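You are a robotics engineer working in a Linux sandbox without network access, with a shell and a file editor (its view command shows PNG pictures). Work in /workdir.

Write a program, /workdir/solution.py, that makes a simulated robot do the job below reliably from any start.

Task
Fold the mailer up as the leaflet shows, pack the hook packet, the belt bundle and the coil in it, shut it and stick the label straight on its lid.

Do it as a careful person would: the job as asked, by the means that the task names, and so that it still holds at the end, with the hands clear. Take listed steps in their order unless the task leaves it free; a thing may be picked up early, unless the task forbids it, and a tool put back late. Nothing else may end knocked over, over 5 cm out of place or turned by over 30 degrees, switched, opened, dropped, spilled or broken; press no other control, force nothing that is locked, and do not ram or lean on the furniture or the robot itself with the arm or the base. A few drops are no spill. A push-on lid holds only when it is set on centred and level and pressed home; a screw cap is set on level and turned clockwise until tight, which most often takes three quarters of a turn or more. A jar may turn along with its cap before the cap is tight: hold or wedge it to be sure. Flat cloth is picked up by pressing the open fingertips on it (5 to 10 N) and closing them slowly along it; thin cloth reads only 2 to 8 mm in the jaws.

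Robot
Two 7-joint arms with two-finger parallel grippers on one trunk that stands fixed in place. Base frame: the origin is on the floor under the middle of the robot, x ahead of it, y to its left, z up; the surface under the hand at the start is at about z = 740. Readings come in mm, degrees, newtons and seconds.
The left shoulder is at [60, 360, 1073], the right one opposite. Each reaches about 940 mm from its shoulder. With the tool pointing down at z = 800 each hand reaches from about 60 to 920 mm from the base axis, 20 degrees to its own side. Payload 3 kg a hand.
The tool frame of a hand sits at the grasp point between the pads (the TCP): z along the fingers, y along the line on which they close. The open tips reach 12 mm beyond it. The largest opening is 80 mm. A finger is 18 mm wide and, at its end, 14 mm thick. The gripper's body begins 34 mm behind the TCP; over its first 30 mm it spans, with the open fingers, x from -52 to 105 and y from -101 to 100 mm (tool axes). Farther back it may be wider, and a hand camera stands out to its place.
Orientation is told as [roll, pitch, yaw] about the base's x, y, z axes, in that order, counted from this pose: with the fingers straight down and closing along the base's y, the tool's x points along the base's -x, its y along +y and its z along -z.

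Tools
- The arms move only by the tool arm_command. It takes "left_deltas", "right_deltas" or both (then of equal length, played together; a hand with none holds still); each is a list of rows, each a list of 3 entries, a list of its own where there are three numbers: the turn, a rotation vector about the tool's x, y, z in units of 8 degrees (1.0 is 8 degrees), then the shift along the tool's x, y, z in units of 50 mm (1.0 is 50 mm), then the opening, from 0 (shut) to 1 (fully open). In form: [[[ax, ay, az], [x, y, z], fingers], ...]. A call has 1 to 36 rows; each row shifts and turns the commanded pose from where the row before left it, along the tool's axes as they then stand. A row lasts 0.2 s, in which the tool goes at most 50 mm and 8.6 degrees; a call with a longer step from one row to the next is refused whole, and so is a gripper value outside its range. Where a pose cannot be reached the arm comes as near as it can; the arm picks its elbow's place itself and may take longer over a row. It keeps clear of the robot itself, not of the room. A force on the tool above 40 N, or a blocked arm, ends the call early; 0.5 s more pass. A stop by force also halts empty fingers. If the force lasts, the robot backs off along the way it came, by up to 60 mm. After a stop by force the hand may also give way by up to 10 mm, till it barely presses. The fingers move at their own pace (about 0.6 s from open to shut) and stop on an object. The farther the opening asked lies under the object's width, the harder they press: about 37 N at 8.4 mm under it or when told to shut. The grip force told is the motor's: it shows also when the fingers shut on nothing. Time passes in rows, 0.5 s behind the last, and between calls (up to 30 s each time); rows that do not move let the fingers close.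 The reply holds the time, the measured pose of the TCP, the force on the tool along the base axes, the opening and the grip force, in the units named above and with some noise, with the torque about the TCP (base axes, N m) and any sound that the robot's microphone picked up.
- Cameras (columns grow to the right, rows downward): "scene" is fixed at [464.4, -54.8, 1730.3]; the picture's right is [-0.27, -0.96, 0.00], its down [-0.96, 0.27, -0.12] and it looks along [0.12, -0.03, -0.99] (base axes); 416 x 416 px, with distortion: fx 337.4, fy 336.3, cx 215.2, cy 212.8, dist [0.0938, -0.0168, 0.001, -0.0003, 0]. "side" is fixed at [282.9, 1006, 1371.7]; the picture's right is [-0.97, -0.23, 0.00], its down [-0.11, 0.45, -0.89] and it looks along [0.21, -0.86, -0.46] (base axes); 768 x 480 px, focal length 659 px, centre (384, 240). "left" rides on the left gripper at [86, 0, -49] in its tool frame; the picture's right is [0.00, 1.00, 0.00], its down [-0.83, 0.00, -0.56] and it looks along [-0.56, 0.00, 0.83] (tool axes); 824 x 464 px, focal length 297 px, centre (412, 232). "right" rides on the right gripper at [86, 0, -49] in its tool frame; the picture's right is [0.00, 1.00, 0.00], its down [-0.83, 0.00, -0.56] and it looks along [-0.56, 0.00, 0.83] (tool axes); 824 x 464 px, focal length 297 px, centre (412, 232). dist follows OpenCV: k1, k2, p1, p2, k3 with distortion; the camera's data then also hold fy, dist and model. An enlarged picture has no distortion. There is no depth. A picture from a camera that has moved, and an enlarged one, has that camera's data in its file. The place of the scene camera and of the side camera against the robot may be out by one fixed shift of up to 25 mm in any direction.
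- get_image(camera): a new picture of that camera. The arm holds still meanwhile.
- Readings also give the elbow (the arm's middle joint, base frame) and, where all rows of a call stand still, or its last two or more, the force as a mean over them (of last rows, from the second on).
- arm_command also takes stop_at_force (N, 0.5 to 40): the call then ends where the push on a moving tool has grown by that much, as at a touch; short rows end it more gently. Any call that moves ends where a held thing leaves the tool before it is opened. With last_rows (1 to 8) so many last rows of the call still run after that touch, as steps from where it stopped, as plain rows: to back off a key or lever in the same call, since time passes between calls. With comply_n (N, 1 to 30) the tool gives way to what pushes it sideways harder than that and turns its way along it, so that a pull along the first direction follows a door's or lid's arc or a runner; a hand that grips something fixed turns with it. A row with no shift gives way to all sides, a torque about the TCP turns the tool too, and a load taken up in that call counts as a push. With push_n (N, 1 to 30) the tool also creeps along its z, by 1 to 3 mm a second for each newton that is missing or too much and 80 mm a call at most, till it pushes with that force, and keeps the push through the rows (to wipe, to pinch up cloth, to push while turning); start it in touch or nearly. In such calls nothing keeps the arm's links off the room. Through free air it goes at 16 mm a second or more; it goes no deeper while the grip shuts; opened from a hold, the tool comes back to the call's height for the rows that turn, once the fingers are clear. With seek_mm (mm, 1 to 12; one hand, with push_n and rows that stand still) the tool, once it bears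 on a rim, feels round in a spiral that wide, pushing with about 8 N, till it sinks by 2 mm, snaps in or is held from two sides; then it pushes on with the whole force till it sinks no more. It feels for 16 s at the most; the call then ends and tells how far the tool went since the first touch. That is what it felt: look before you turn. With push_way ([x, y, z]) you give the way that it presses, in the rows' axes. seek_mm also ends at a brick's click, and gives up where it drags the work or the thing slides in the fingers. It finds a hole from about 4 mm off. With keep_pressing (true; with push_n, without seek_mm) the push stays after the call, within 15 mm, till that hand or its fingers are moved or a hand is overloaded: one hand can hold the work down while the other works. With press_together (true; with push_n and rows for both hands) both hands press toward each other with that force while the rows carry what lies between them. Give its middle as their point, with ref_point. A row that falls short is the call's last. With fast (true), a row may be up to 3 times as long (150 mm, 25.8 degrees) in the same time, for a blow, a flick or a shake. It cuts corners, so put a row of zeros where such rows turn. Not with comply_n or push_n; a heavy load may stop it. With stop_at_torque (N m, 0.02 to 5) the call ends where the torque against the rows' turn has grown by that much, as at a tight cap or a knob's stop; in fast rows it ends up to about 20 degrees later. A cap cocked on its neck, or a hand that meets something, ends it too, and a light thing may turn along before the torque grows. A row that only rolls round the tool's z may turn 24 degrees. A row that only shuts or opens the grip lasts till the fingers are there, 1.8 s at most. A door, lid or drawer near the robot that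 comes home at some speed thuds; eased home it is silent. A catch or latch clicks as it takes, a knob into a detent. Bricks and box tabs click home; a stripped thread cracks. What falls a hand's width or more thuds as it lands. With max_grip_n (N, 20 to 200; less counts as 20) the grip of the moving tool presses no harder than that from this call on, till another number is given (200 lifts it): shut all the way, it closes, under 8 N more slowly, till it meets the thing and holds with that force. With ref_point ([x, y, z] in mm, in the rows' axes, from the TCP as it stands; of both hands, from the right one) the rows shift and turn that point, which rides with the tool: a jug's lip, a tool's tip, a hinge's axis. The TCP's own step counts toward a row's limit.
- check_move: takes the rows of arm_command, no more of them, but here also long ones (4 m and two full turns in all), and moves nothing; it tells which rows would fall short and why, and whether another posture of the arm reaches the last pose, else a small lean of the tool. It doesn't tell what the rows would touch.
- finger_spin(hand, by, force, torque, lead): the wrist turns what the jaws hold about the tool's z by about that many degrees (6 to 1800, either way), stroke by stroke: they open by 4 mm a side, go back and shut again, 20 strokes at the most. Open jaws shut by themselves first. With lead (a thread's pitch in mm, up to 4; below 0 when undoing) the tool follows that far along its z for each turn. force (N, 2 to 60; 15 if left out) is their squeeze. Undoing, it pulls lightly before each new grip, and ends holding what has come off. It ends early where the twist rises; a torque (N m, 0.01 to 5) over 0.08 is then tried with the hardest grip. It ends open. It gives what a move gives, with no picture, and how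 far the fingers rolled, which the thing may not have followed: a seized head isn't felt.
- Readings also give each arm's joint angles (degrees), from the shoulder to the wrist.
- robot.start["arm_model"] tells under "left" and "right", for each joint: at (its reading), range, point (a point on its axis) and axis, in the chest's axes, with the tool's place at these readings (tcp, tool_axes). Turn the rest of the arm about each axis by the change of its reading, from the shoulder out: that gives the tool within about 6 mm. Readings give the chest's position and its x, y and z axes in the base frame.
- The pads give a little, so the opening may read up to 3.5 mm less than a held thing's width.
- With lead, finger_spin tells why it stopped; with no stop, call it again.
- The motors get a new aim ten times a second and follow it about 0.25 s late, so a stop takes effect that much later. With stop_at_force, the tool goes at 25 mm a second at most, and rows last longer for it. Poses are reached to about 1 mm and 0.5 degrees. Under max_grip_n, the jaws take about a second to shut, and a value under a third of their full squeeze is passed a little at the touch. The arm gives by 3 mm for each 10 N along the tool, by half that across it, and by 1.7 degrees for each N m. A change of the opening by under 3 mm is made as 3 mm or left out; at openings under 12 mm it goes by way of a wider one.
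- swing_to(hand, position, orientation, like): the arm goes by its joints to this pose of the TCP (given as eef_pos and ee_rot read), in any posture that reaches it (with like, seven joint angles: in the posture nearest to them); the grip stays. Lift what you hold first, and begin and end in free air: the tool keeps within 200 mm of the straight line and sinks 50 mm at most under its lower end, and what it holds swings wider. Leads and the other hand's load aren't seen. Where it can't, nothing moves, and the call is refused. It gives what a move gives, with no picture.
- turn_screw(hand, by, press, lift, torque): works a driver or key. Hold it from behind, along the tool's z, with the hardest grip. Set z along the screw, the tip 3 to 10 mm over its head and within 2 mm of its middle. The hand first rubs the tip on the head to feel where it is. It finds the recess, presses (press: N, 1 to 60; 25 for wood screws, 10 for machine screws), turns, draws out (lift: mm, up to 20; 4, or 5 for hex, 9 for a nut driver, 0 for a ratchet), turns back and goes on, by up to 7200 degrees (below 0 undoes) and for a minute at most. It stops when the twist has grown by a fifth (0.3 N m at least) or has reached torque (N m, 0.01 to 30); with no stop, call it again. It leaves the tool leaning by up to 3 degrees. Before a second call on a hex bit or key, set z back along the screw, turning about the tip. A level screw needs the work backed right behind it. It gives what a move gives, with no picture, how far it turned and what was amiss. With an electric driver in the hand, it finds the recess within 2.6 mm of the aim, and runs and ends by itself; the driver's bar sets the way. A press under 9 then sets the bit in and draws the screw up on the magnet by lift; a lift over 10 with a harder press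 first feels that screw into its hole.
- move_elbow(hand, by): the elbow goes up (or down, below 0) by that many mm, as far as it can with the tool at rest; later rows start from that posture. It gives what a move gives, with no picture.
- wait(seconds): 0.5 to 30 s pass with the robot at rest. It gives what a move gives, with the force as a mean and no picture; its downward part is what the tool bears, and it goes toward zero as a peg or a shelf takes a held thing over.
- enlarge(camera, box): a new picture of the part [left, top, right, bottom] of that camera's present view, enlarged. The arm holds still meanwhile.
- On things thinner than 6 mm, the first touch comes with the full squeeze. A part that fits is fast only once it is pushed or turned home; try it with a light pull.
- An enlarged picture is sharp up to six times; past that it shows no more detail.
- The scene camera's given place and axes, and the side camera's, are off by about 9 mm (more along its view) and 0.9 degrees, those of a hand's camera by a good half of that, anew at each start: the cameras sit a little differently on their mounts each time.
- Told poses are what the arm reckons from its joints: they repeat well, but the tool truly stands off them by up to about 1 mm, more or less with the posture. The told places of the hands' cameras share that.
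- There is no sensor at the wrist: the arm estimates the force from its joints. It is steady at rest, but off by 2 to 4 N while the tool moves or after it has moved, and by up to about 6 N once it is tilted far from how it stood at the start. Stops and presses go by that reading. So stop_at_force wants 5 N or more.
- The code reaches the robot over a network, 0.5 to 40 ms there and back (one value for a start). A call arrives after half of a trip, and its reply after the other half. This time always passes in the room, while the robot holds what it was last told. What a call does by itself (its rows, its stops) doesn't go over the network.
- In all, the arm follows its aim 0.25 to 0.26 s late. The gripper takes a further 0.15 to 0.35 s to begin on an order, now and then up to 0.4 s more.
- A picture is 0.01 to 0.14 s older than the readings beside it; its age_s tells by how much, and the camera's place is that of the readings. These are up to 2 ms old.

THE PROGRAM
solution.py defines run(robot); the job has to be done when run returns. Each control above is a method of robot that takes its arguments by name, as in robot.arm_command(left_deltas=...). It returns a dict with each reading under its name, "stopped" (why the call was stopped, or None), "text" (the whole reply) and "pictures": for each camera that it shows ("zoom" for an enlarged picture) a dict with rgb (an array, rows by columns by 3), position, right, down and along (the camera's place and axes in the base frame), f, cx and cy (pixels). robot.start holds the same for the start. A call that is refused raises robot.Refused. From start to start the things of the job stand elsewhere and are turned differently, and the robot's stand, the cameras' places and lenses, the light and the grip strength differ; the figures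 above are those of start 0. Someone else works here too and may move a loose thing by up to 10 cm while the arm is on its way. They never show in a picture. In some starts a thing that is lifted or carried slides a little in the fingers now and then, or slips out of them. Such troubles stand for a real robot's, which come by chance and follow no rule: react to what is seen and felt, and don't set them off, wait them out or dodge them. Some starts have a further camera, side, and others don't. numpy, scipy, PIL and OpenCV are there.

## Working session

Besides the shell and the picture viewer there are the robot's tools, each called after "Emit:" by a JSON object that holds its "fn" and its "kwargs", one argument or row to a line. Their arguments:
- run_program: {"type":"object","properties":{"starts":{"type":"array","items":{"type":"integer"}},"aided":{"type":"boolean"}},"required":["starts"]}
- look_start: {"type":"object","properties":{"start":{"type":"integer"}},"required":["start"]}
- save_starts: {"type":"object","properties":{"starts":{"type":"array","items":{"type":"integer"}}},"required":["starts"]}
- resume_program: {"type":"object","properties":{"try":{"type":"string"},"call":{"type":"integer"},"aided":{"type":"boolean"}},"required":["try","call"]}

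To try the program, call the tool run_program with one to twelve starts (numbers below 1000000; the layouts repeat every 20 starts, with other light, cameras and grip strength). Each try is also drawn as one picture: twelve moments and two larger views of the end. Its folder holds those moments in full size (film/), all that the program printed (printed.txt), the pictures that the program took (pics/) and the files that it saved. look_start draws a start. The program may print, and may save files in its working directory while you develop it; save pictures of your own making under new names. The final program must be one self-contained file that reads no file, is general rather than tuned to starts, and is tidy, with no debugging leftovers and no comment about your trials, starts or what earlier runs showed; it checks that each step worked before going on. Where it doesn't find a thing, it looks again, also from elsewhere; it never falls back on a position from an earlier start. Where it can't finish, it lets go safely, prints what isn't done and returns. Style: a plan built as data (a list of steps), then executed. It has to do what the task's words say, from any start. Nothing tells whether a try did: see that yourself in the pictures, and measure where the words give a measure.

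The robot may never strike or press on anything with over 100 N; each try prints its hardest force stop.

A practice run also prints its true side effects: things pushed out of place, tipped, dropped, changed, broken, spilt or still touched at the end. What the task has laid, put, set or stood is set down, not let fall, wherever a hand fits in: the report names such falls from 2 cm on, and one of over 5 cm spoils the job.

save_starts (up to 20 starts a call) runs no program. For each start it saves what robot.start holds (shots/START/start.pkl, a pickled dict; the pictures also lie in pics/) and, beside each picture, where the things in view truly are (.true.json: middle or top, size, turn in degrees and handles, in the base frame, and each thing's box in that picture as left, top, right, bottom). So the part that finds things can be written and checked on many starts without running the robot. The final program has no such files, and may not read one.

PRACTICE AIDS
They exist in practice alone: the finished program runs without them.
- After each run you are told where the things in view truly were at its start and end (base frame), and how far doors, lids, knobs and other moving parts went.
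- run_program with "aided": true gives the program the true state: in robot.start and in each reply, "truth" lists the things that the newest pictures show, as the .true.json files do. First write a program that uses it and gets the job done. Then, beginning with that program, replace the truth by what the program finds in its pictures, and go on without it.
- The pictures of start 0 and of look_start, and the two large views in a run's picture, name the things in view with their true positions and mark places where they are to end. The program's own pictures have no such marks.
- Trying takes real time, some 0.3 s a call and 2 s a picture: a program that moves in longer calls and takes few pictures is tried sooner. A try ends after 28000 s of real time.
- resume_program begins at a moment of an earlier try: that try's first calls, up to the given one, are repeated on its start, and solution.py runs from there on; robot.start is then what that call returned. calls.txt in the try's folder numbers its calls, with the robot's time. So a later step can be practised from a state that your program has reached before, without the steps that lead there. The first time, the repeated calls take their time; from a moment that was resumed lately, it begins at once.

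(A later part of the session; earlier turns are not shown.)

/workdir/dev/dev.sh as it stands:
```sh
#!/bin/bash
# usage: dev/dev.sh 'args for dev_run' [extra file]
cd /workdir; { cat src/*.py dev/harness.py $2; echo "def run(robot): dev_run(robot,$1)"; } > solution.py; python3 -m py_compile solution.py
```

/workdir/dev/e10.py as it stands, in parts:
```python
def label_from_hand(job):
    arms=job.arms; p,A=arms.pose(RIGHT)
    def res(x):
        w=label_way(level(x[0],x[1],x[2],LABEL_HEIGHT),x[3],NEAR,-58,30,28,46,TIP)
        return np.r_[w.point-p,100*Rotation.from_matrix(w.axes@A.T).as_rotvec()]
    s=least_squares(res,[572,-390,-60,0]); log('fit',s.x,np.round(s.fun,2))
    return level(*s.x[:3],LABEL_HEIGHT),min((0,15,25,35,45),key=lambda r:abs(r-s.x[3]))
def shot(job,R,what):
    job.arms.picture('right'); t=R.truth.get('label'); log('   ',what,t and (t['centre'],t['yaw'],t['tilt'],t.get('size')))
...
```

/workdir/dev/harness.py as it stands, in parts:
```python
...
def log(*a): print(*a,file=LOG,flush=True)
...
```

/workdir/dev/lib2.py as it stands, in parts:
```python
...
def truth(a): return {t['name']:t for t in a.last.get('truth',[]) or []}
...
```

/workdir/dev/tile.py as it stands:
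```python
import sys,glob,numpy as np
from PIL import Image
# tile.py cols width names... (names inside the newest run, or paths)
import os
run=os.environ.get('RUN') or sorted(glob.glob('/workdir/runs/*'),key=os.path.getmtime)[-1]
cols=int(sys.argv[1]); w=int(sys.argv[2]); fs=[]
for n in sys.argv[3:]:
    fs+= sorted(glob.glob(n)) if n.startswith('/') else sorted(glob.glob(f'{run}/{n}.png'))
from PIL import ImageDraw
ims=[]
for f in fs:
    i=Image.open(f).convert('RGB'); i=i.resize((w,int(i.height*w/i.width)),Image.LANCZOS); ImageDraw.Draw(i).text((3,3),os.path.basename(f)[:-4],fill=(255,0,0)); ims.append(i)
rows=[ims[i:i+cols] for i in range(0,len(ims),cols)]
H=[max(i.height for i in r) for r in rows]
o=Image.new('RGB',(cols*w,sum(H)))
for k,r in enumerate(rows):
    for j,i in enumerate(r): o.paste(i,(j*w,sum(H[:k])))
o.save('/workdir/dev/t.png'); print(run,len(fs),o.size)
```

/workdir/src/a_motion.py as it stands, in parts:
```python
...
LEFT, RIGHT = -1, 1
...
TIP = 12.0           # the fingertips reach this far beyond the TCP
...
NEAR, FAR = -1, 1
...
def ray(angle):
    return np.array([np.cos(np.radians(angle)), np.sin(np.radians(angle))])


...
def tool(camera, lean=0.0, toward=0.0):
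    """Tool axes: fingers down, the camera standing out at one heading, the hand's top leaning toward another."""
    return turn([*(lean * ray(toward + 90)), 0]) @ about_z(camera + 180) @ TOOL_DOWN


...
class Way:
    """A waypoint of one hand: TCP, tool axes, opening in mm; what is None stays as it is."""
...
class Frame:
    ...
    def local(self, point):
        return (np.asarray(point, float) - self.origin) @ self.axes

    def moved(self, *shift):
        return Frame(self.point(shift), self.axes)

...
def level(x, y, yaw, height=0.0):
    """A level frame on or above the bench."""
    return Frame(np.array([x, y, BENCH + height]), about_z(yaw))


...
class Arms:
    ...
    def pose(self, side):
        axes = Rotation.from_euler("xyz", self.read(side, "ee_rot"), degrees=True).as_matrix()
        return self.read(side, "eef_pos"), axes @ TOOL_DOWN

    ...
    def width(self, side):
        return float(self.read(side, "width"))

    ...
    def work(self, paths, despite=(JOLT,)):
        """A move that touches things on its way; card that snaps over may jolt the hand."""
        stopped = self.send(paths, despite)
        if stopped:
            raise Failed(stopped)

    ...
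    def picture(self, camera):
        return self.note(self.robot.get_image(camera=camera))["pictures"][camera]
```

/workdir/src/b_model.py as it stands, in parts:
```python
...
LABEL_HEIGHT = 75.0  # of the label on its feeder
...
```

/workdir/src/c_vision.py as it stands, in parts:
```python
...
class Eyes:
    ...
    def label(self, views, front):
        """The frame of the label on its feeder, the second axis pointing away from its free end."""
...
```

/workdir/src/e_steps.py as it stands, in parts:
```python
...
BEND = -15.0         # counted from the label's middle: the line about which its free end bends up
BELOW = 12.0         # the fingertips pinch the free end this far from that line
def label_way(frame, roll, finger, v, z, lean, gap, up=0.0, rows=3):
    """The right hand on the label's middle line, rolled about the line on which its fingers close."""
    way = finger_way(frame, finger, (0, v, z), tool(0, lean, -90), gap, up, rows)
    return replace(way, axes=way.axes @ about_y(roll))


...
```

View /workdir/dev/t.png

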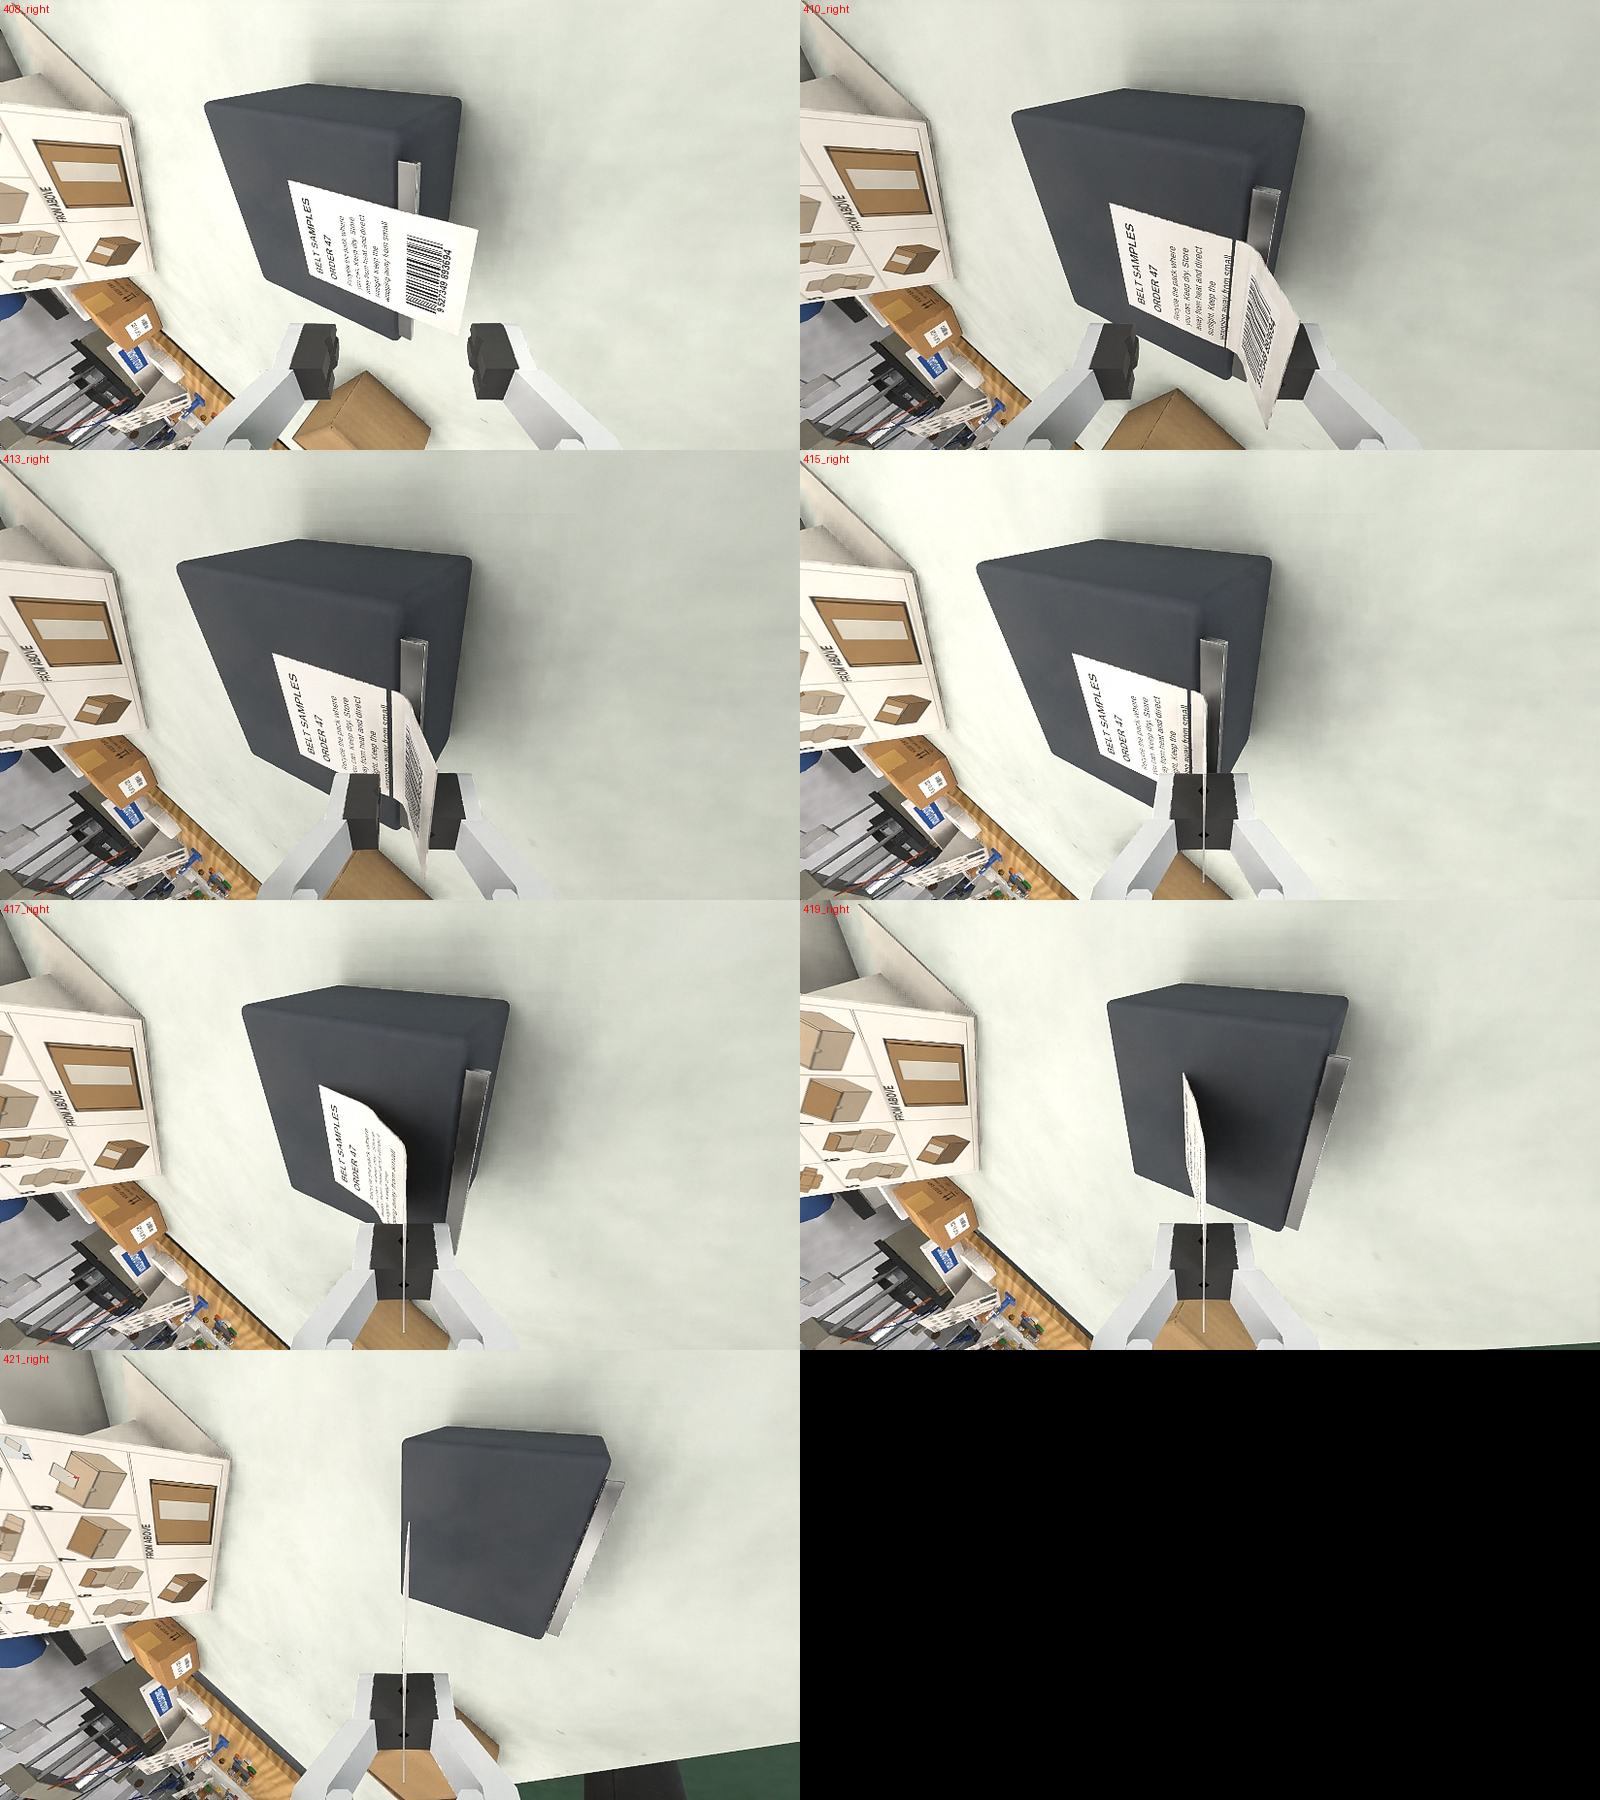

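```bash
cd /workdir
grep -n "    def bear_down" -A16 src/a_motion.py; grep -n "    def give" -A5 src/a_motion.py; grep -n "    def way" -A8 src/a_motion.py
cat >> dev/e10.py <<'E'
def shove(job,R,label,to):
    arms=job.arms
    def w(v,z,rows=3): return label.way((0,v,z),tool(0,0,-90),0,at=(0,14*np.sign(tool(0,0,-90)[1,1]),TIP),rows=rows)
    arms.work({RIGHT:[w(-55,30),w(-52,-4),Way(rows=3)]})
    arms.work({RIGHT:[w(-46,-4),w(to,-4,8),Way(rows=2)]}); shot(job,R,'shoved')
    arms.work({RIGHT:[w(to-15,-6,5),w(to-25,30)]}); shot(job,R,'left')
def true_label(R):
    t=R.truth['label']; return level(*t['centre'][:2],t['yaw'],LABEL_HEIGHT)
def peel_once(job,R,label,roll,short=0):
    arms=job.arms; lean=28
    pinch = (BEND, 0) + (BELOW + TIP) * ray(90 + lean); ready = pinch + 8 * ray(180 + lean)
    def way(v, z, gap=46, rows=3): return label_way(label, roll, NEAR, v, z, lean, gap, TIP, rows)
    arms.work({RIGHT: [way(-45, 60, rows=1), way(-58, 30, rows=1), Way(rows=2)]})
    arms.work({RIGHT: [way(v - short, z) for v, z in ((-58, 12), (-58, -7), (-44, -7), (-44, 0), (-42.5, 8), (-40, 15))] + [way(-36, 19.5), way(*ready)]})
    shot(job,R,'ready')
    arms.work({RIGHT: [way(*ready, gap) for gap in (38, 31, 24, 16)] + [Way(rows=2)]})
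    arms.work({RIGHT: [Way(gap=gap, rows=2) for gap in (8, 0)] + [Way(rows=4)]})
    shot(job,R,'shut')
    arms.work({RIGHT: [way(-14, 43, 0, 4), way(2, 68, 0, 4), way(30, 120, 0, 6)]}); shot(job,R,'up')
def drag_test(job,R):
    arms=job.arms; label,roll=label_from_hand(job)
    w=label_way(label,roll,NEAR,-58,30,28,46,TIP); arms.aim[RIGHT]=(w.point,w.axes); arms.gap[RIGHT]=46
    shove(job,R,label,-22)
    def tip(v,z,rows=3): return label.way((0,v,z),tool(0,0,-90),0,rows=rows)
    arms.work({RIGHT:[tip(35,30),tip(35,4),tip(35,-1.5,4),Way(rows=2)]}); shot(job,R,'pressed')
    arms.work({RIGHT:[tip(11,-1.5,12),Way(rows=2)]}); shot(job,R,'dragged')
    arms.work({RIGHT:[tip(11,40)]}); shot(job,R,'off')
    peel_once(job,R,true_label(R),roll)
E
dev/dev.sh 'first=99,before=drag_test' dev/e10.py
```

```text
313:    def bear_down(self, side, give=5.5):
314-        """Lowers a hand until its arm gives by so many mm, at about 3 N each; returns the pose in which it rests."""
315-        for _ in range(4):
316-            missing = give - self.give(side)[2]
317-            if missing < 1:
318-                break
319-            self.work({side: [Way(self.aim[side][0] - missing * UP, rows=4)]})
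320-        return Way(self.aim[side][0] + give * UP, self.aim[side][1])
321-
322-    def take(self, side, way):
323-        """Comes in along the fingers and shuts them on card."""
324-        self.travel({side: [way.back(80), way]})
325-        self.work({side: [Way(gap=20, rows=3), Way(gap=0, rows=5)]})
326-        self.check_grip(side)
327-
328-    def check_grip(self, side):
329-        if self.width(side) < 1.2:
209:    def give(self, side):
210-        """How far the hand is pushed off its aim."""
211-        return self.pose(side)[0] - self.aim[side][0]
212-
213-    def miss(self, side):
214-        """How far the hand stands from its aim, in mm; a degree counts as a millimetre."""
127:    def way(self, local, axes, gap=None, at=(0, 0, TIP), rows=1):
128-        """The waypoint that brings the tool's point `at` to a place in this frame."""
129-        axes = self.axes @ axes
130-        return Way(self.point(local) - axes @ np.asarray(at, float), axes, gap, rows)
131-
132-    def carrying(self, way, goal, rows=1):
133-        """Where a waypoint that rides with this frame comes when the frame moves to a goal."""
134-        return goal.way(self.local(way.point), self.axes.T @ way.axes, at=(0, 0, 0), rows=rows)
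135-
```

Emit:
{"fn": "resume_program", "kwargs": {
  "try": "095_start143",
  "call": 358,
  "aided": true
}}

```text
start 143: the program ran to its end; ended at 952 s after 19 calls; force stops 0; side effects: sample label is still touched; picture: runs/097_start143/film.png
truly, at the start (base frame, mm): mailer middle [570.0, -25.0, 741.0], turned 71.0 degrees; hook packet middle [390.0, 428.0, 748.0], turned 131.0 degrees; mailer inside top [566.0, -24.0, 743.0], turned 71.0 degrees; belt bundle middle [669.0, 289.0, 748.0], turned 164.0 degrees; coil middle [565.0, 273.0, 748.0], turned 50.0 degrees; label middle [572.0, -390.0, 815.0], turned -60.0 degrees; mailer left outer wall middle [525.0, -155.0, 741.0], turned to -0.0 degrees (shut 90.0, open 0.0); mailer left wall top middle [512.0, -191.0, 741.0], turned to 0.0 degrees (shut 90.0, open 0.0); mailer left inner wall middle [500.0, -226.0, 741.0], turned to 0.0 degrees (shut 90.0, open 0.0); mailer left front ear middle [611.0, -171.0, 741.0], turned to -0.0 degrees (shut 90.0, open 0.0); mailer left back ear middle [447.0, -113.0, 741.0], turned to 0.0 degrees (shut 90.0, open 0.0); label feeder middle [605.0, -371.0, 777.0], turned -60.0 degrees; mailer front wall middle [653.0, -54.0, 741.0], turned to 0.0 degrees (shut 90.0, open 0.0); mailer back wall middle [486.0, 4.0, 741.0], turned to -0.0 degrees (shut 90.0, open 0.0); mailer left lid wing middle [366.0, -78.0, 741.0], turned to 0.0 degrees (shut 90.0, open 0.0); mailer right lid wing middle [443.0, 144.0, 741.0], turned to 0.0 degrees (shut 90.0, open 0.0)
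truly, at the end (base frame, mm): label middle [611.0, -368.0, 905.0], turned -60.0 degrees; label feeder middle [605.0, -371.0, 777.0], turned -60.0 degrees; mailer right wall top middle [447.0, -113.0, 811.0], turned to 83.2 degrees (shut 90.0, open 0.0); mailer right outer wall middle [447.0, -116.0, 776.0], turned to 89.6 degrees (shut 90.0, open 0.0); mailer right inner wall middle [447.0, -109.0, 777.0], turned to 96.2 degrees (shut 90.0, open 0.0); mailer left wall top middle [453.0, 87.0, 811.0], turned to 84.8 degrees (shut 90.0, open 0.0); mailer left outer wall middle [453.0, 91.0, 776.0], turned to 89.6 degrees (shut 90.0, open 0.0); mailer back wall middle [503.0, -14.0, 776.0], turned to 91.1 degrees (shut 90.0, open 0.0); mailer left inner wall middle [453.0, 84.0, 777.0], turned to 94.6 degrees (shut 90.0, open 0.0); mailer lid middle [450.0, -13.0, 808.0], turned to 91.3 degrees (shut 90.0, open 0.0); mailer front wall middle [396.0, -11.0, 776.0], turned to 89.3 degrees (shut 90.0, open 0.0)
truly, parts that move: mailer left outer wall turns from 90 (shut) to 0 (open) degrees: -0 at the start, -0 to 89.6 on the way, 89.6 at the end; mailer left wall top turns from 90 (shut) to 0 (open) degrees: 0 at the start, 0 to 84.8 on the way, 84.8 at the end; mailer left inner wall turns from 90 (shut) to 0 (open) degrees: 0 at the start, 0 to 94.6 on the way, 94.6 at the end; mailer left front ear turns from 90 (shut) to 0 (open) degrees: -0 at the start, -0 to -0 on the way, -0 at the end; mailer left back ear turns from 90 (shut) to 0 (open) degrees: 0 at the start, 0 to 0 on the way, 0 at the end; mailer front wall turns from 90 (shut) to 0 (open) degrees: 0 at the start, 0 to 89.3 on the way, 89.3 at the end; mailer back wall turns from 90 (shut) to 0 (open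) degrees: -0 at the start, -0 to 91.1 on the way, 91.1 at the end; mailer left lid wing turns from 90 (shut) to 0 (open) degrees: 0 at the start, 0 to 0 on the way, 0 at the end
ok to step 19
```

```bash
cd /workdir; cut -c1-170 runs/097_start143/log.txt | sed -E 's/J\[[^]]*\] ?//g; s/>450.*//'; RUN=/workdir/runs/097_start143 python3 dev/tile.py 3 520 $(cd runs/097_start143; ls pics/*right.png | tail -8 | sed 's/.png//')
```

```text
fit [ 5.72890596e+02 -3.89637610e+02 -6.01468291e+01  1.13256973e-01] [ 0.   0.   0.1  0.  -0.   0. ]
  1 921.1 shove:1992/drag_test R[0,2,0] w0.0 fr=89 ba=91 li=91 Lo=90 Lt=85 Li=95 Ro=90 Rt=83 Ri=96
  2 924.3 shove:1993/drag_test R[1,0,-1] w0.0 
    shoved ([582.0, -384.0, 828.0], -60.0, 57, [60.0, 90.0, 0.0])
  4 926.5 shove:1994/drag_test R[0,0,0] w0.0 
    left ([572.0, -390.0, 815.0], -60.0, 0, [60.0, 90.0, 0.0])
  6 929.9 drag_test:2013 R[-4,2,4] w0.0 m2 
    pressed ([572.0, -390.0, 815.0], -60.0, 0, [60.0, 90.0, 0.0])
  8 933.3 drag_test:2014 R[3,1,4] w0.0 m3 
    dragged ([572.0, -390.0, 815.0], -60.0, 0, [60.0, 90.0, 0.0])
 10 934.5 drag_test:2015 R[1,1,-1] w0.0 
    off ([572.0, -390.0, 815.0], -60.0, 0, [60.0, 90.0, 0.0])
 12 937.2 peel_once:2001/drag_test R[2,2,-1] w46.2 
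 13 942.6 peel_once:2002/drag_test R[0,0,-1] w46.2 
    ready ([576.0, -388.0, 826.0], -60.0, 0, [60.0, 90.0, 0.0])
 15 946.0 peel_once:2004/drag_test R[-1,0,-1] w16.3 
 16 948.3 peel_once:2005/drag_test R[0,0,-2] w0.4 
    shut ([577.0, -387.0, 831.0], -60.0, 10, [60.0, 90.0, 0.0])
 18 951.7 peel_once:2007/drag_test R[-3,0,-3] w0.4 
    up ([611.0, -368.0, 905.0], -60.0, 65, [60.0, 90.0, 0.0])
!! ok to step 19
/workdir/runs/097_start143 8 (1560, 876)
```

View /workdir/dev/t.png

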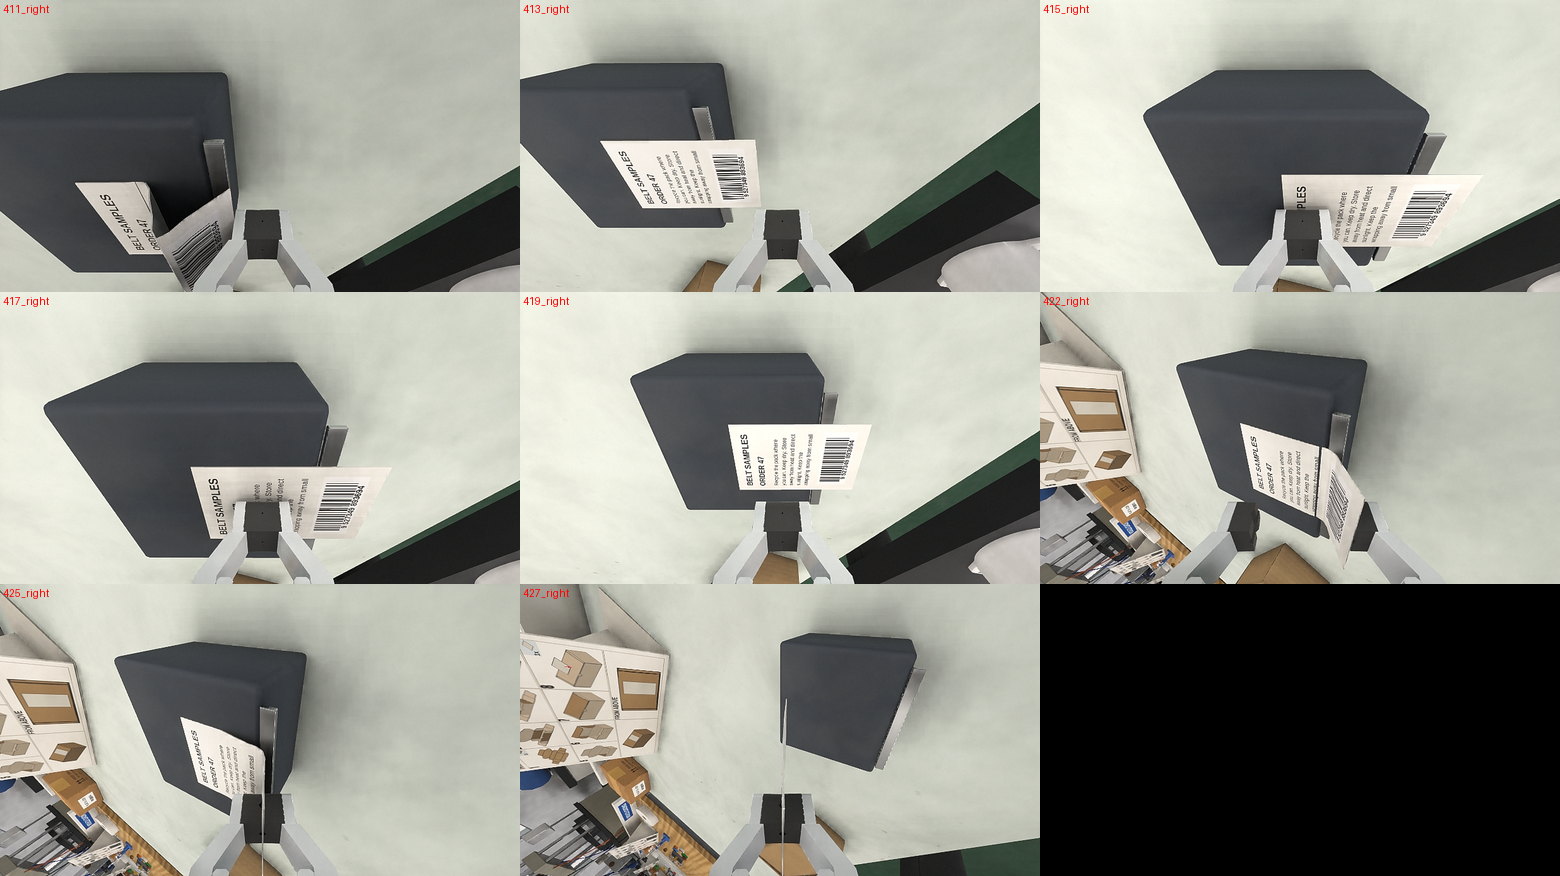

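```bash
cd /workdir; cat >> dev/e10.py <<'E'
def after_shut(job,R):
    arms=job.arms; label=level(572.89,-389.64,-60.147,LABEL_HEIGHT); roll=0; lean=28
    def way(v, z, gap=46, rows=3): return label_way(label, roll, NEAR, v, z, lean, gap, TIP, rows)
    ready = (BEND, 0) + (BELOW + TIP) * ray(90 + lean) + 8 * ray(180 + lean)
    w=way(*ready,16); arms.aim[RIGHT]=(w.point,w.axes); arms.gap[RIGHT]=0
    log('width',arms.width(RIGHT)); shot(job,R,'shut')
    arms.work({RIGHT: [way(-14, 43, 0, 4), way(2, 68, 0, 4), way(30, 120, 0, 6)]}); shot(job,R,'up')
    if R.truth['label']['centre'][2]>830: return
    def tip(v,z,rows=3): return label.way((0,v,z),tool(0,0,-90),0,rows=rows)
    arms.work({RIGHT:[tip(35,30),tip(35,4),tip(35,-1,4),Way(rows=2)]}); shot(job,R,'pressed')
    arms.work({RIGHT:[tip(11,-1,12),Way(rows=2)]}); shot(job,R,'dragged')
    arms.work({RIGHT:[tip(11,40)]}); shot(job,R,'off')
    peel_once(job,R,true_label(R),roll)
E
dev/dev.sh 'first=99,before=after_shut' dev/e10.py; for r in 080_start31 084_start39; do grep -E "^   label" runs/$r/log.txt | cut -c1-150; tail -5 runs/$r/printed.txt; done
```

```text
   label [2.3, -0.1, 0.6]
   label [461.0, 27.0, 810.0] -92.0 3 believed 
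Trouble at 'stick the label on': the label is still on the feeder
ok to step 16
   label [2.6, 1.6, 0.2]
Trouble at 'move the loose things aside': the hook packet is not in the fingers
Trouble at 'stick the label on': the label is still on the feeder
Trouble at 'stick the label on': the label is still on the feeder
Trouble at 'stick the label on': the label is still on the feeder
GAVE UP at stick the label on : the check does not hold
```

Emit:
{"fn": "resume_program", "kwargs": {
  "try": "095_start143",
  "call": 361,
  "aided": true
}}

```text
start 143: the program ran to its end; ended at 968 s after 17 calls; force stops 0; side effects: none; picture: runs/098_start143/film.png
truly, at the start (base frame, mm): mailer middle [570.0, -25.0, 741.0], turned 71.0 degrees; hook packet middle [390.0, 428.0, 748.0], turned 131.0 degrees; mailer inside top [566.0, -24.0, 743.0], turned 71.0 degrees; belt bundle middle [669.0, 289.0, 748.0], turned 164.0 degrees; coil middle [565.0, 273.0, 748.0], turned 50.0 degrees; label middle [572.0, -390.0, 815.0], turned -60.0 degrees; mailer left outer wall middle [525.0, -155.0, 741.0], turned to -0.0 degrees (shut 90.0, open 0.0); mailer left wall top middle [512.0, -191.0, 741.0], turned to 0.0 degrees (shut 90.0, open 0.0); mailer left inner wall middle [500.0, -226.0, 741.0], turned to 0.0 degrees (shut 90.0, open 0.0); mailer left front ear middle [611.0, -171.0, 741.0], turned to -0.0 degrees (shut 90.0, open 0.0); mailer left back ear middle [447.0, -113.0, 741.0], turned to 0.0 degrees (shut 90.0, open 0.0); label feeder middle [605.0, -371.0, 777.0], turned -60.0 degrees; mailer front wall middle [653.0, -54.0, 741.0], turned to 0.0 degrees (shut 90.0, open 0.0); mailer back wall middle [486.0, 4.0, 741.0], turned to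 -0.0 degrees (shut 90.0, open 0.0); mailer left lid wing middle [366.0, -78.0, 741.0], turned to 0.0 degrees (shut 90.0, open 0.0); mailer right lid wing middle [443.0, 144.0, 741.0], turned to 0.0 degrees (shut 90.0, open 0.0)
truly, at the end (base frame, mm): label middle [609.0, -370.0, 815.0], turned -60.0 degrees; label feeder middle [620.0, -363.0, 777.0], turned -60.0 degrees; mailer right wall top middle [447.0, -113.0, 811.0], turned to 83.2 degrees (shut 90.0, open 0.0); mailer right outer wall middle [447.0, -116.0, 776.0], turned to 89.6 degrees (shut 90.0, open 0.0); mailer right inner wall middle [447.0, -109.0, 777.0], turned to 96.2 degrees (shut 90.0, open 0.0); mailer left wall top middle [453.0, 87.0, 811.0], turned to 84.8 degrees (shut 90.0, open 0.0); mailer back wall middle [503.0, -14.0, 776.0], turned to 91.1 degrees (shut 90.0, open 0.0); mailer left outer wall middle [453.0, 91.0, 776.0], turned to 89.6 degrees (shut 90.0, open 0.0); mailer left inner wall middle [453.0, 84.0, 777.0], turned to 94.6 degrees (shut 90.0, open 0.0); mailer lid middle [450.0, -13.0, 808.0], turned to 91.3 degrees (shut 90.0, open 0.0); mailer front wall middle [396.0, -11.0, 776.0], turned to 89.3 degrees (shut 90.0, open 0.0)
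truly, parts that move: mailer left outer wall turns from 90 (shut) to 0 (open) degrees: -0 at the start, -0 to 89.6 on the way, 89.6 at the end; mailer left wall top turns from 90 (shut) to 0 (open) degrees: 0 at the start, 0 to 84.8 on the way, 84.8 at the end; mailer left inner wall turns from 90 (shut) to 0 (open) degrees: 0 at the start, 0 to 94.6 on the way, 94.6 at the end; mailer left front ear turns from 90 (shut) to 0 (open) degrees: -0 at the start, -0 to -0 on the way, -0 at the end; mailer left back ear turns from 90 (shut) to 0 (open) degrees: 0 at the start, 0 to 0 on the way, 0 at the end; mailer front wall turns from 90 (shut) to 0 (open) degrees: 0 at the start, 0 to 89.3 on the way, 89.3 at the end; mailer back wall turns from 90 (shut) to 0 (open) degrees: -0 at the start, -0 to 91.1 on the way, 91.1 at the end; mailer left lid wing turns from 90 (shut) to 0 (open) degrees: 0 at the start, 0 to 0 on the way, 0 at the end
ok to step 19
```

```bash
cd /workdir; cut -c1-170 runs/098_start143/log.txt | sed -E 's/J\[[^]]*\] ?//g; s/>450.*//'; RUN=/workdir/runs/098_start143 python3 dev/tile.py 3 520 $(cd runs/098_start143; ls pics/*right.png | tail -8 | sed 's/.png//')
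```

```text
width 0.0
    shut ([594.0, -379.0, 816.0], -60.0, 1, [60.0, 90.0, 0.0])
  2 933.0 after_shut:2023 R[0,0,-3] w0.0 fr=89 ba=91 li=91 Lo=90 Lt=85 Li=95 Ro=90 Rt=83 Ri=96
    up ([594.0, -379.0, 816.0], -60.0, 1, [60.0, 90.0, 0.0])
  4 936.6 after_shut:2026 R[0,-1,0] w0.0 
    pressed ([594.0, -379.0, 815.0], -60.0, 0, [60.0, 90.0, 0.0])
  6 940.0 after_shut:2027 R[3,2,2] w0.0 
    dragged ([594.0, -379.0, 815.0], -60.0, 0, [60.0, 90.0, 0.0])
  8 941.1 after_shut:2028 R[0,1,-1] w0.0 
    off ([594.0, -379.0, 815.0], -60.0, 0, [60.0, 90.0, 0.0])
 10 943.9 peel_once:2001/after_shut R[-1,-1,-2] w46.2 
 11 949.3 peel_once:2002/after_shut R[-11,-6,-2] w48.4 m3 
    ready ([604.0, -373.0, 824.0], -60.0, 8, [60.0, 90.0, 0.0])
 13 952.7 peel_once:2004/after_shut R[-5,-5,-8] w17.2 m2 
 14 964.4 peel_once:2005/after_shut R[-10,-5,0] w10.8 m2 
    shut ([608.0, -371.0, 825.0], -60.0, 8, [60.0, 90.0, 0.0])
 16 967.8 peel_once:2007/after_shut R[-2,-2,-1] w0.0 
    up ([609.0, -370.0, 815.0], -60.0, 0, [60.0, 90.0, 0.0])
!! ok to step 19
/workdir/runs/098_start143 8 (1560, 876)
```

View /workdir/dev/t.png

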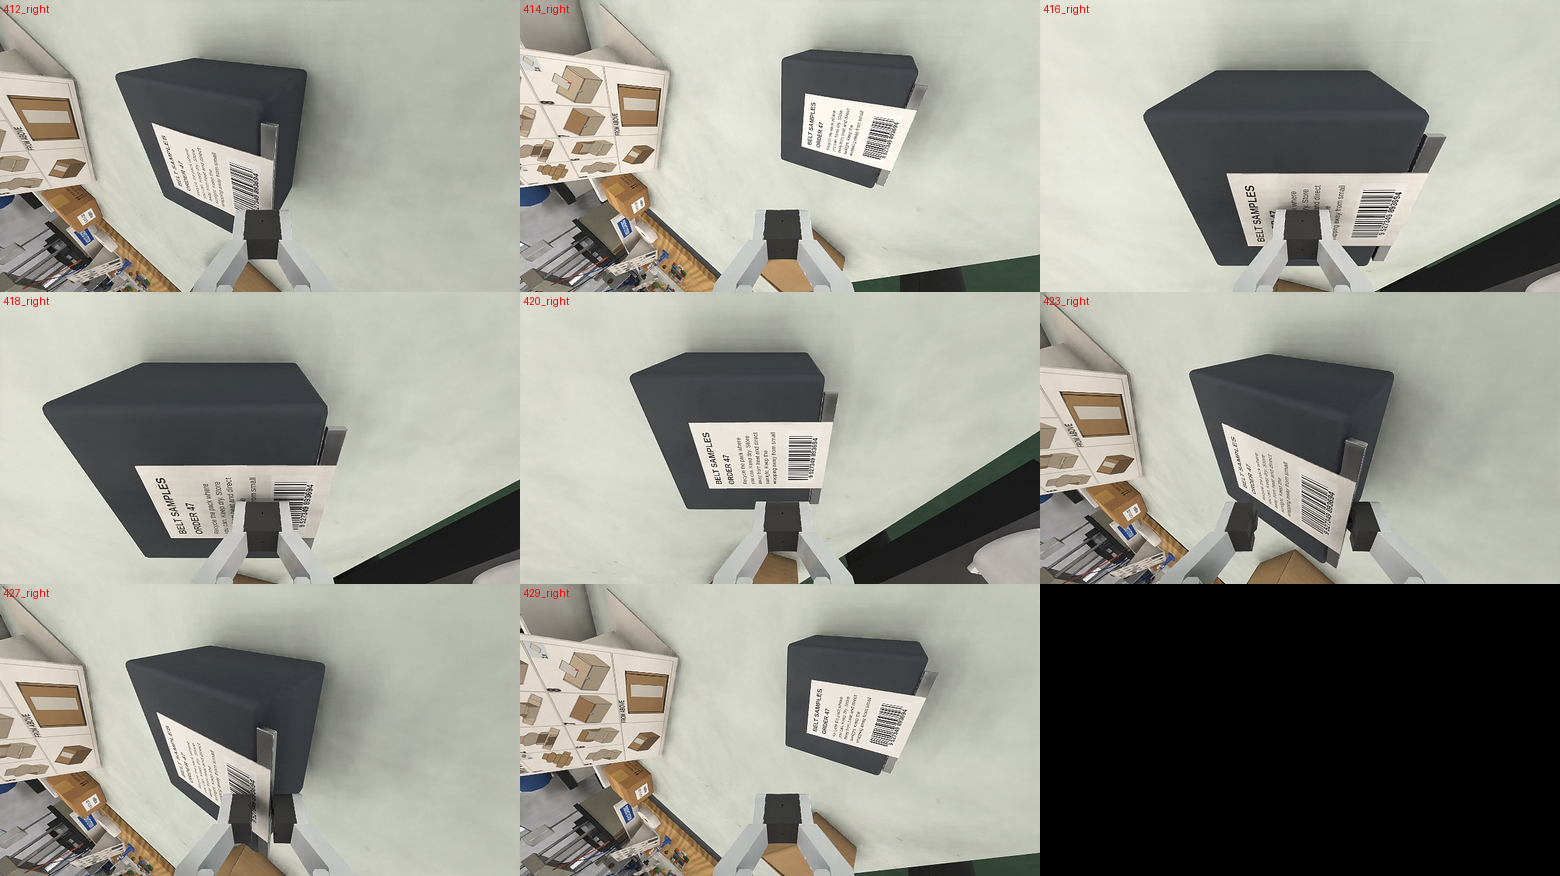

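```bash
cd /workdir; cat >> dev/e10.py <<'E'
def just_look(job,R):
    log('width',job.arms.width(RIGHT),job.arms.pose(RIGHT)[0]); shot(job,R,'now')
E
dev/dev.sh 'first=99,before=just_look' dev/e10.py
```

```text
(no output)
```

Emit:
{"fn": "resume_program", "kwargs": {
  "try": "095_start143",
  "call": 359,
  "aided": true
}}

```text
start 143: the program ran to its end; ended at 923 s after 1 calls; force stops 0; side effects: sample label is still touched; picture: runs/099_start143/film.png
truly, at the start (base frame, mm): mailer middle [570.0, -25.0, 741.0], turned 71.0 degrees; hook packet middle [390.0, 428.0, 748.0], turned 131.0 degrees; mailer inside top [566.0, -24.0, 743.0], turned 71.0 degrees; belt bundle middle [669.0, 289.0, 748.0], turned 164.0 degrees; coil middle [565.0, 273.0, 748.0], turned 50.0 degrees; label middle [572.0, -390.0, 815.0], turned -60.0 degrees; mailer left outer wall middle [525.0, -155.0, 741.0], turned to -0.0 degrees (shut 90.0, open 0.0); mailer left wall top middle [512.0, -191.0, 741.0], turned to 0.0 degrees (shut 90.0, open 0.0); mailer left inner wall middle [500.0, -226.0, 741.0], turned to 0.0 degrees (shut 90.0, open 0.0); mailer left front ear middle [611.0, -171.0, 741.0], turned to -0.0 degrees (shut 90.0, open 0.0); mailer left back ear middle [447.0, -113.0, 741.0], turned to 0.0 degrees (shut 90.0, open 0.0); label feeder middle [605.0, -371.0, 777.0], turned -60.0 degrees; mailer front wall middle [653.0, -54.0, 741.0], turned to 0.0 degrees (shut 90.0, open 0.0); mailer back wall middle [486.0, 4.0, 741.0], turned to -0.0 degrees (shut 90.0, open 0.0); mailer left lid wing middle [366.0, -78.0, 741.0], turned to 0.0 degrees (shut 90.0, open 0.0); mailer right lid wing middle [443.0, 144.0, 741.0], turned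 to 0.0 degrees (shut 90.0, open 0.0)
truly, at the end (base frame, mm): label middle [577.0, -388.0, 826.0], turned -60.0 degrees; label feeder middle [605.0, -371.0, 777.0], turned -60.0 degrees; mailer right wall top middle [447.0, -113.0, 811.0], turned to 83.2 degrees (shut 90.0, open 0.0); mailer right outer wall middle [447.0, -116.0, 776.0], turned to 89.6 degrees (shut 90.0, open 0.0); mailer right inner wall middle [447.0, -109.0, 777.0], turned to 96.2 degrees (shut 90.0, open 0.0); mailer left wall top middle [453.0, 87.0, 811.0], turned to 84.8 degrees (shut 90.0, open 0.0); mailer back wall middle [503.0, -14.0, 776.0], turned to 91.1 degrees (shut 90.0, open 0.0); mailer lid middle [450.0, -13.0, 808.0], turned to 91.3 degrees (shut 90.0, open 0.0); mailer left outer wall middle [453.0, 91.0, 776.0], turned to 89.6 degrees (shut 90.0, open 0.0); mailer left inner wall middle [453.0, 84.0, 777.0], turned to 94.6 degrees (shut 90.0, open 0.0); mailer front wall middle [396.0, -11.0, 776.0], turned to 89.3 degrees (shut 90.0, open 0.0)
truly, parts that move: mailer left outer wall turns from 90 (shut) to 0 (open) degrees: -0 at the start, -0 to 89.6 on the way, 89.6 at the end; mailer left wall top turns from 90 (shut) to 0 (open) degrees: 0 at the start, 0 to 84.8 on the way, 84.8 at the end; mailer left inner wall turns from 90 (shut) to 0 (open) degrees: 0 at the start, 0 to 94.6 on the way, 94.6 at the end; mailer left front ear turns from 90 (shut) to 0 (open) degrees: -0 at the start, -0 to -0 on the way, -0 at the end; mailer left back ear turns from 90 (shut) to 0 (open) degrees: 0 at the start, 0 to 0 on the way, 0 at the end; mailer front wall turns from 90 (shut) to 0 (open) degrees: 0 at the start, 0 to 89.3 on the way, 89.3 at the end; mailer back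 wall turns from 90 (shut) to 0 (open) degrees: -0 at the start, -0 to 91.1 on the way, 91.1 at the end; mailer left lid wing turns from 90 (shut) to 0 (open) degrees: 0 at the start, 0 to 0 on the way, 0 at the end
ok to step 19
```

Emit:
{"fn": "resume_program", "kwargs": {
  "try": "095_start143",
  "call": 360,
  "aided": true
}}

```text
start 143: the program ran to its end; ended at 927 s after 1 calls; force stops 0; side effects: none; picture: runs/100_start143/film.png
truly, at the start (base frame, mm): mailer middle [570.0, -25.0, 741.0], turned 71.0 degrees; hook packet middle [390.0, 428.0, 748.0], turned 131.0 degrees; mailer inside top [566.0, -24.0, 743.0], turned 71.0 degrees; belt bundle middle [669.0, 289.0, 748.0], turned 164.0 degrees; coil middle [565.0, 273.0, 748.0], turned 50.0 degrees; label middle [572.0, -390.0, 815.0], turned -60.0 degrees; mailer left outer wall middle [525.0, -155.0, 741.0], turned to -0.0 degrees (shut 90.0, open 0.0); mailer left wall top middle [512.0, -191.0, 741.0], turned to 0.0 degrees (shut 90.0, open 0.0); mailer left inner wall middle [500.0, -226.0, 741.0], turned to 0.0 degrees (shut 90.0, open 0.0); mailer left front ear middle [611.0, -171.0, 741.0], turned to -0.0 degrees (shut 90.0, open 0.0); mailer left back ear middle [447.0, -113.0, 741.0], turned to 0.0 degrees (shut 90.0, open 0.0); label feeder middle [605.0, -371.0, 777.0], turned -60.0 degrees; mailer front wall middle [653.0, -54.0, 741.0], turned to 0.0 degrees (shut 90.0, open 0.0); mailer back wall middle [486.0, 4.0, 741.0], turned to -0.0 degrees (shut 90.0, open 0.0); mailer left lid wing middle [366.0, -78.0, 741.0], turned to 0.0 degrees (shut 90.0, open 0.0); mailer right lid wing middle [443.0, 144.0, 741.0], turned to 0.0 degrees (shut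 90.0, open 0.0)
truly, at the end (base frame, mm): label middle [594.0, -379.0, 816.0], turned -60.0 degrees; label feeder middle [605.0, -371.0, 777.0], turned -60.0 degrees; mailer right wall top middle [447.0, -113.0, 811.0], turned to 83.2 degrees (shut 90.0, open 0.0); mailer right outer wall middle [447.0, -116.0, 776.0], turned to 89.6 degrees (shut 90.0, open 0.0); mailer right inner wall middle [447.0, -109.0, 777.0], turned to 96.2 degrees (shut 90.0, open 0.0); mailer left wall top middle [453.0, 87.0, 811.0], turned to 84.8 degrees (shut 90.0, open 0.0); mailer back wall middle [503.0, -14.0, 776.0], turned to 91.1 degrees (shut 90.0, open 0.0); mailer left outer wall middle [453.0, 91.0, 776.0], turned to 89.6 degrees (shut 90.0, open 0.0); mailer lid middle [450.0, -13.0, 808.0], turned to 91.3 degrees (shut 90.0, open 0.0); mailer left inner wall middle [453.0, 84.0, 777.0], turned to 94.6 degrees (shut 90.0, open 0.0); mailer front wall middle [396.0, -11.0, 776.0], turned to 89.3 degrees (shut 90.0, open 0.0)
truly, parts that move: mailer left outer wall turns from 90 (shut) to 0 (open) degrees: -0 at the start, -0 to 89.6 on the way, 89.6 at the end; mailer left wall top turns from 90 (shut) to 0 (open) degrees: 0 at the start, 0 to 84.8 on the way, 84.8 at the end; mailer left inner wall turns from 90 (shut) to 0 (open) degrees: 0 at the start, 0 to 94.6 on the way, 94.6 at the end; mailer left front ear turns from 90 (shut) to 0 (open) degrees: -0 at the start, -0 to -0 on the way, -0 at the end; mailer left back ear turns from 90 (shut) to 0 (open) degrees: 0 at the start, 0 to 0 on the way, 0 at the end; mailer front wall turns from 90 (shut) to 0 (open) degrees: 0 at the start, 0 to 89.3 on the way, 89.3 at the end; mailer back wall turns from 90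 (shut) to 0 (open) degrees: -0 at the start, -0 to 91.1 on the way, 91.1 at the end; mailer left lid wing turns from 90 (shut) to 0 (open) degrees: 0 at the start, 0 to 0 on the way, 0 at the end
ok to step 19
```

```bash
cd /workdir
cat >> dev/e10.py <<'E'
def cycles(plan):
  def f(job,R):
    arms=job.arms; label0,roll=label_from_hand(job); lean=28
    w=label_way(label0,roll,NEAR,-58,30,28,46,TIP); arms.aim[RIGHT]=(w.point,w.axes); arms.gap[RIGHT]=46
    pinch = (BEND, 0) + (BELOW + TIP) * ray(90 + lean)
    def at():
        t=R.truth['label']
        if t['at']!=R.last['time']: arms.picture('right'); t=R.truth['label']
        return '(%.0f,%.0f,t%d)'%(*label0.local(t['centre'])[1:],t['tilt'])
    for back,dv,dz,late in plan:
        label=label0.moved(0,dv,dz); ready = pinch + back * ray(180 + lean)
        def way(v, z, gap=46, rows=3): return label_way(label, roll, NEAR, v, z, lean, gap, TIP, rows)
        arms.work({RIGHT: [way(v, z) for v, z in ((-58, 12), (-58, -7), (-44, -7), (-44, 0), (-42.5, 8), (-40, 15))] + [way(-36, 19.5), way(*ready)]})
        a=at()
        gaps=list(np.linspace(46,16,13)[1:])+[16]*(2+late); told=[46]*late+gaps
        arms.work({RIGHT: [replace(way(*ready,g,1),gap=t) for g,t in zip(gaps,told)]})
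        b=at()
        arms.work({RIGHT: [way(-45,19,16),way(-60,19,16),way(-60,19,46)]})
        log('CYCLE',back,dv,dz,late,a,b,c:=at())
        if label0.local(R.truth['label']['centre'])[1]>5: return
  return f
E
dev/dev.sh 'first=99,before=cycles([(8,0,0,0),(8,0,0,2),(8,0,0,3),(8,-1,0,2),(8,1,0,2),(8,0,-1,2),(8,0,1,2),(8,0,0,4),(8,0,0,1),(8,0,0,0)])' dev/e10.py
```

```text
(no output)
```

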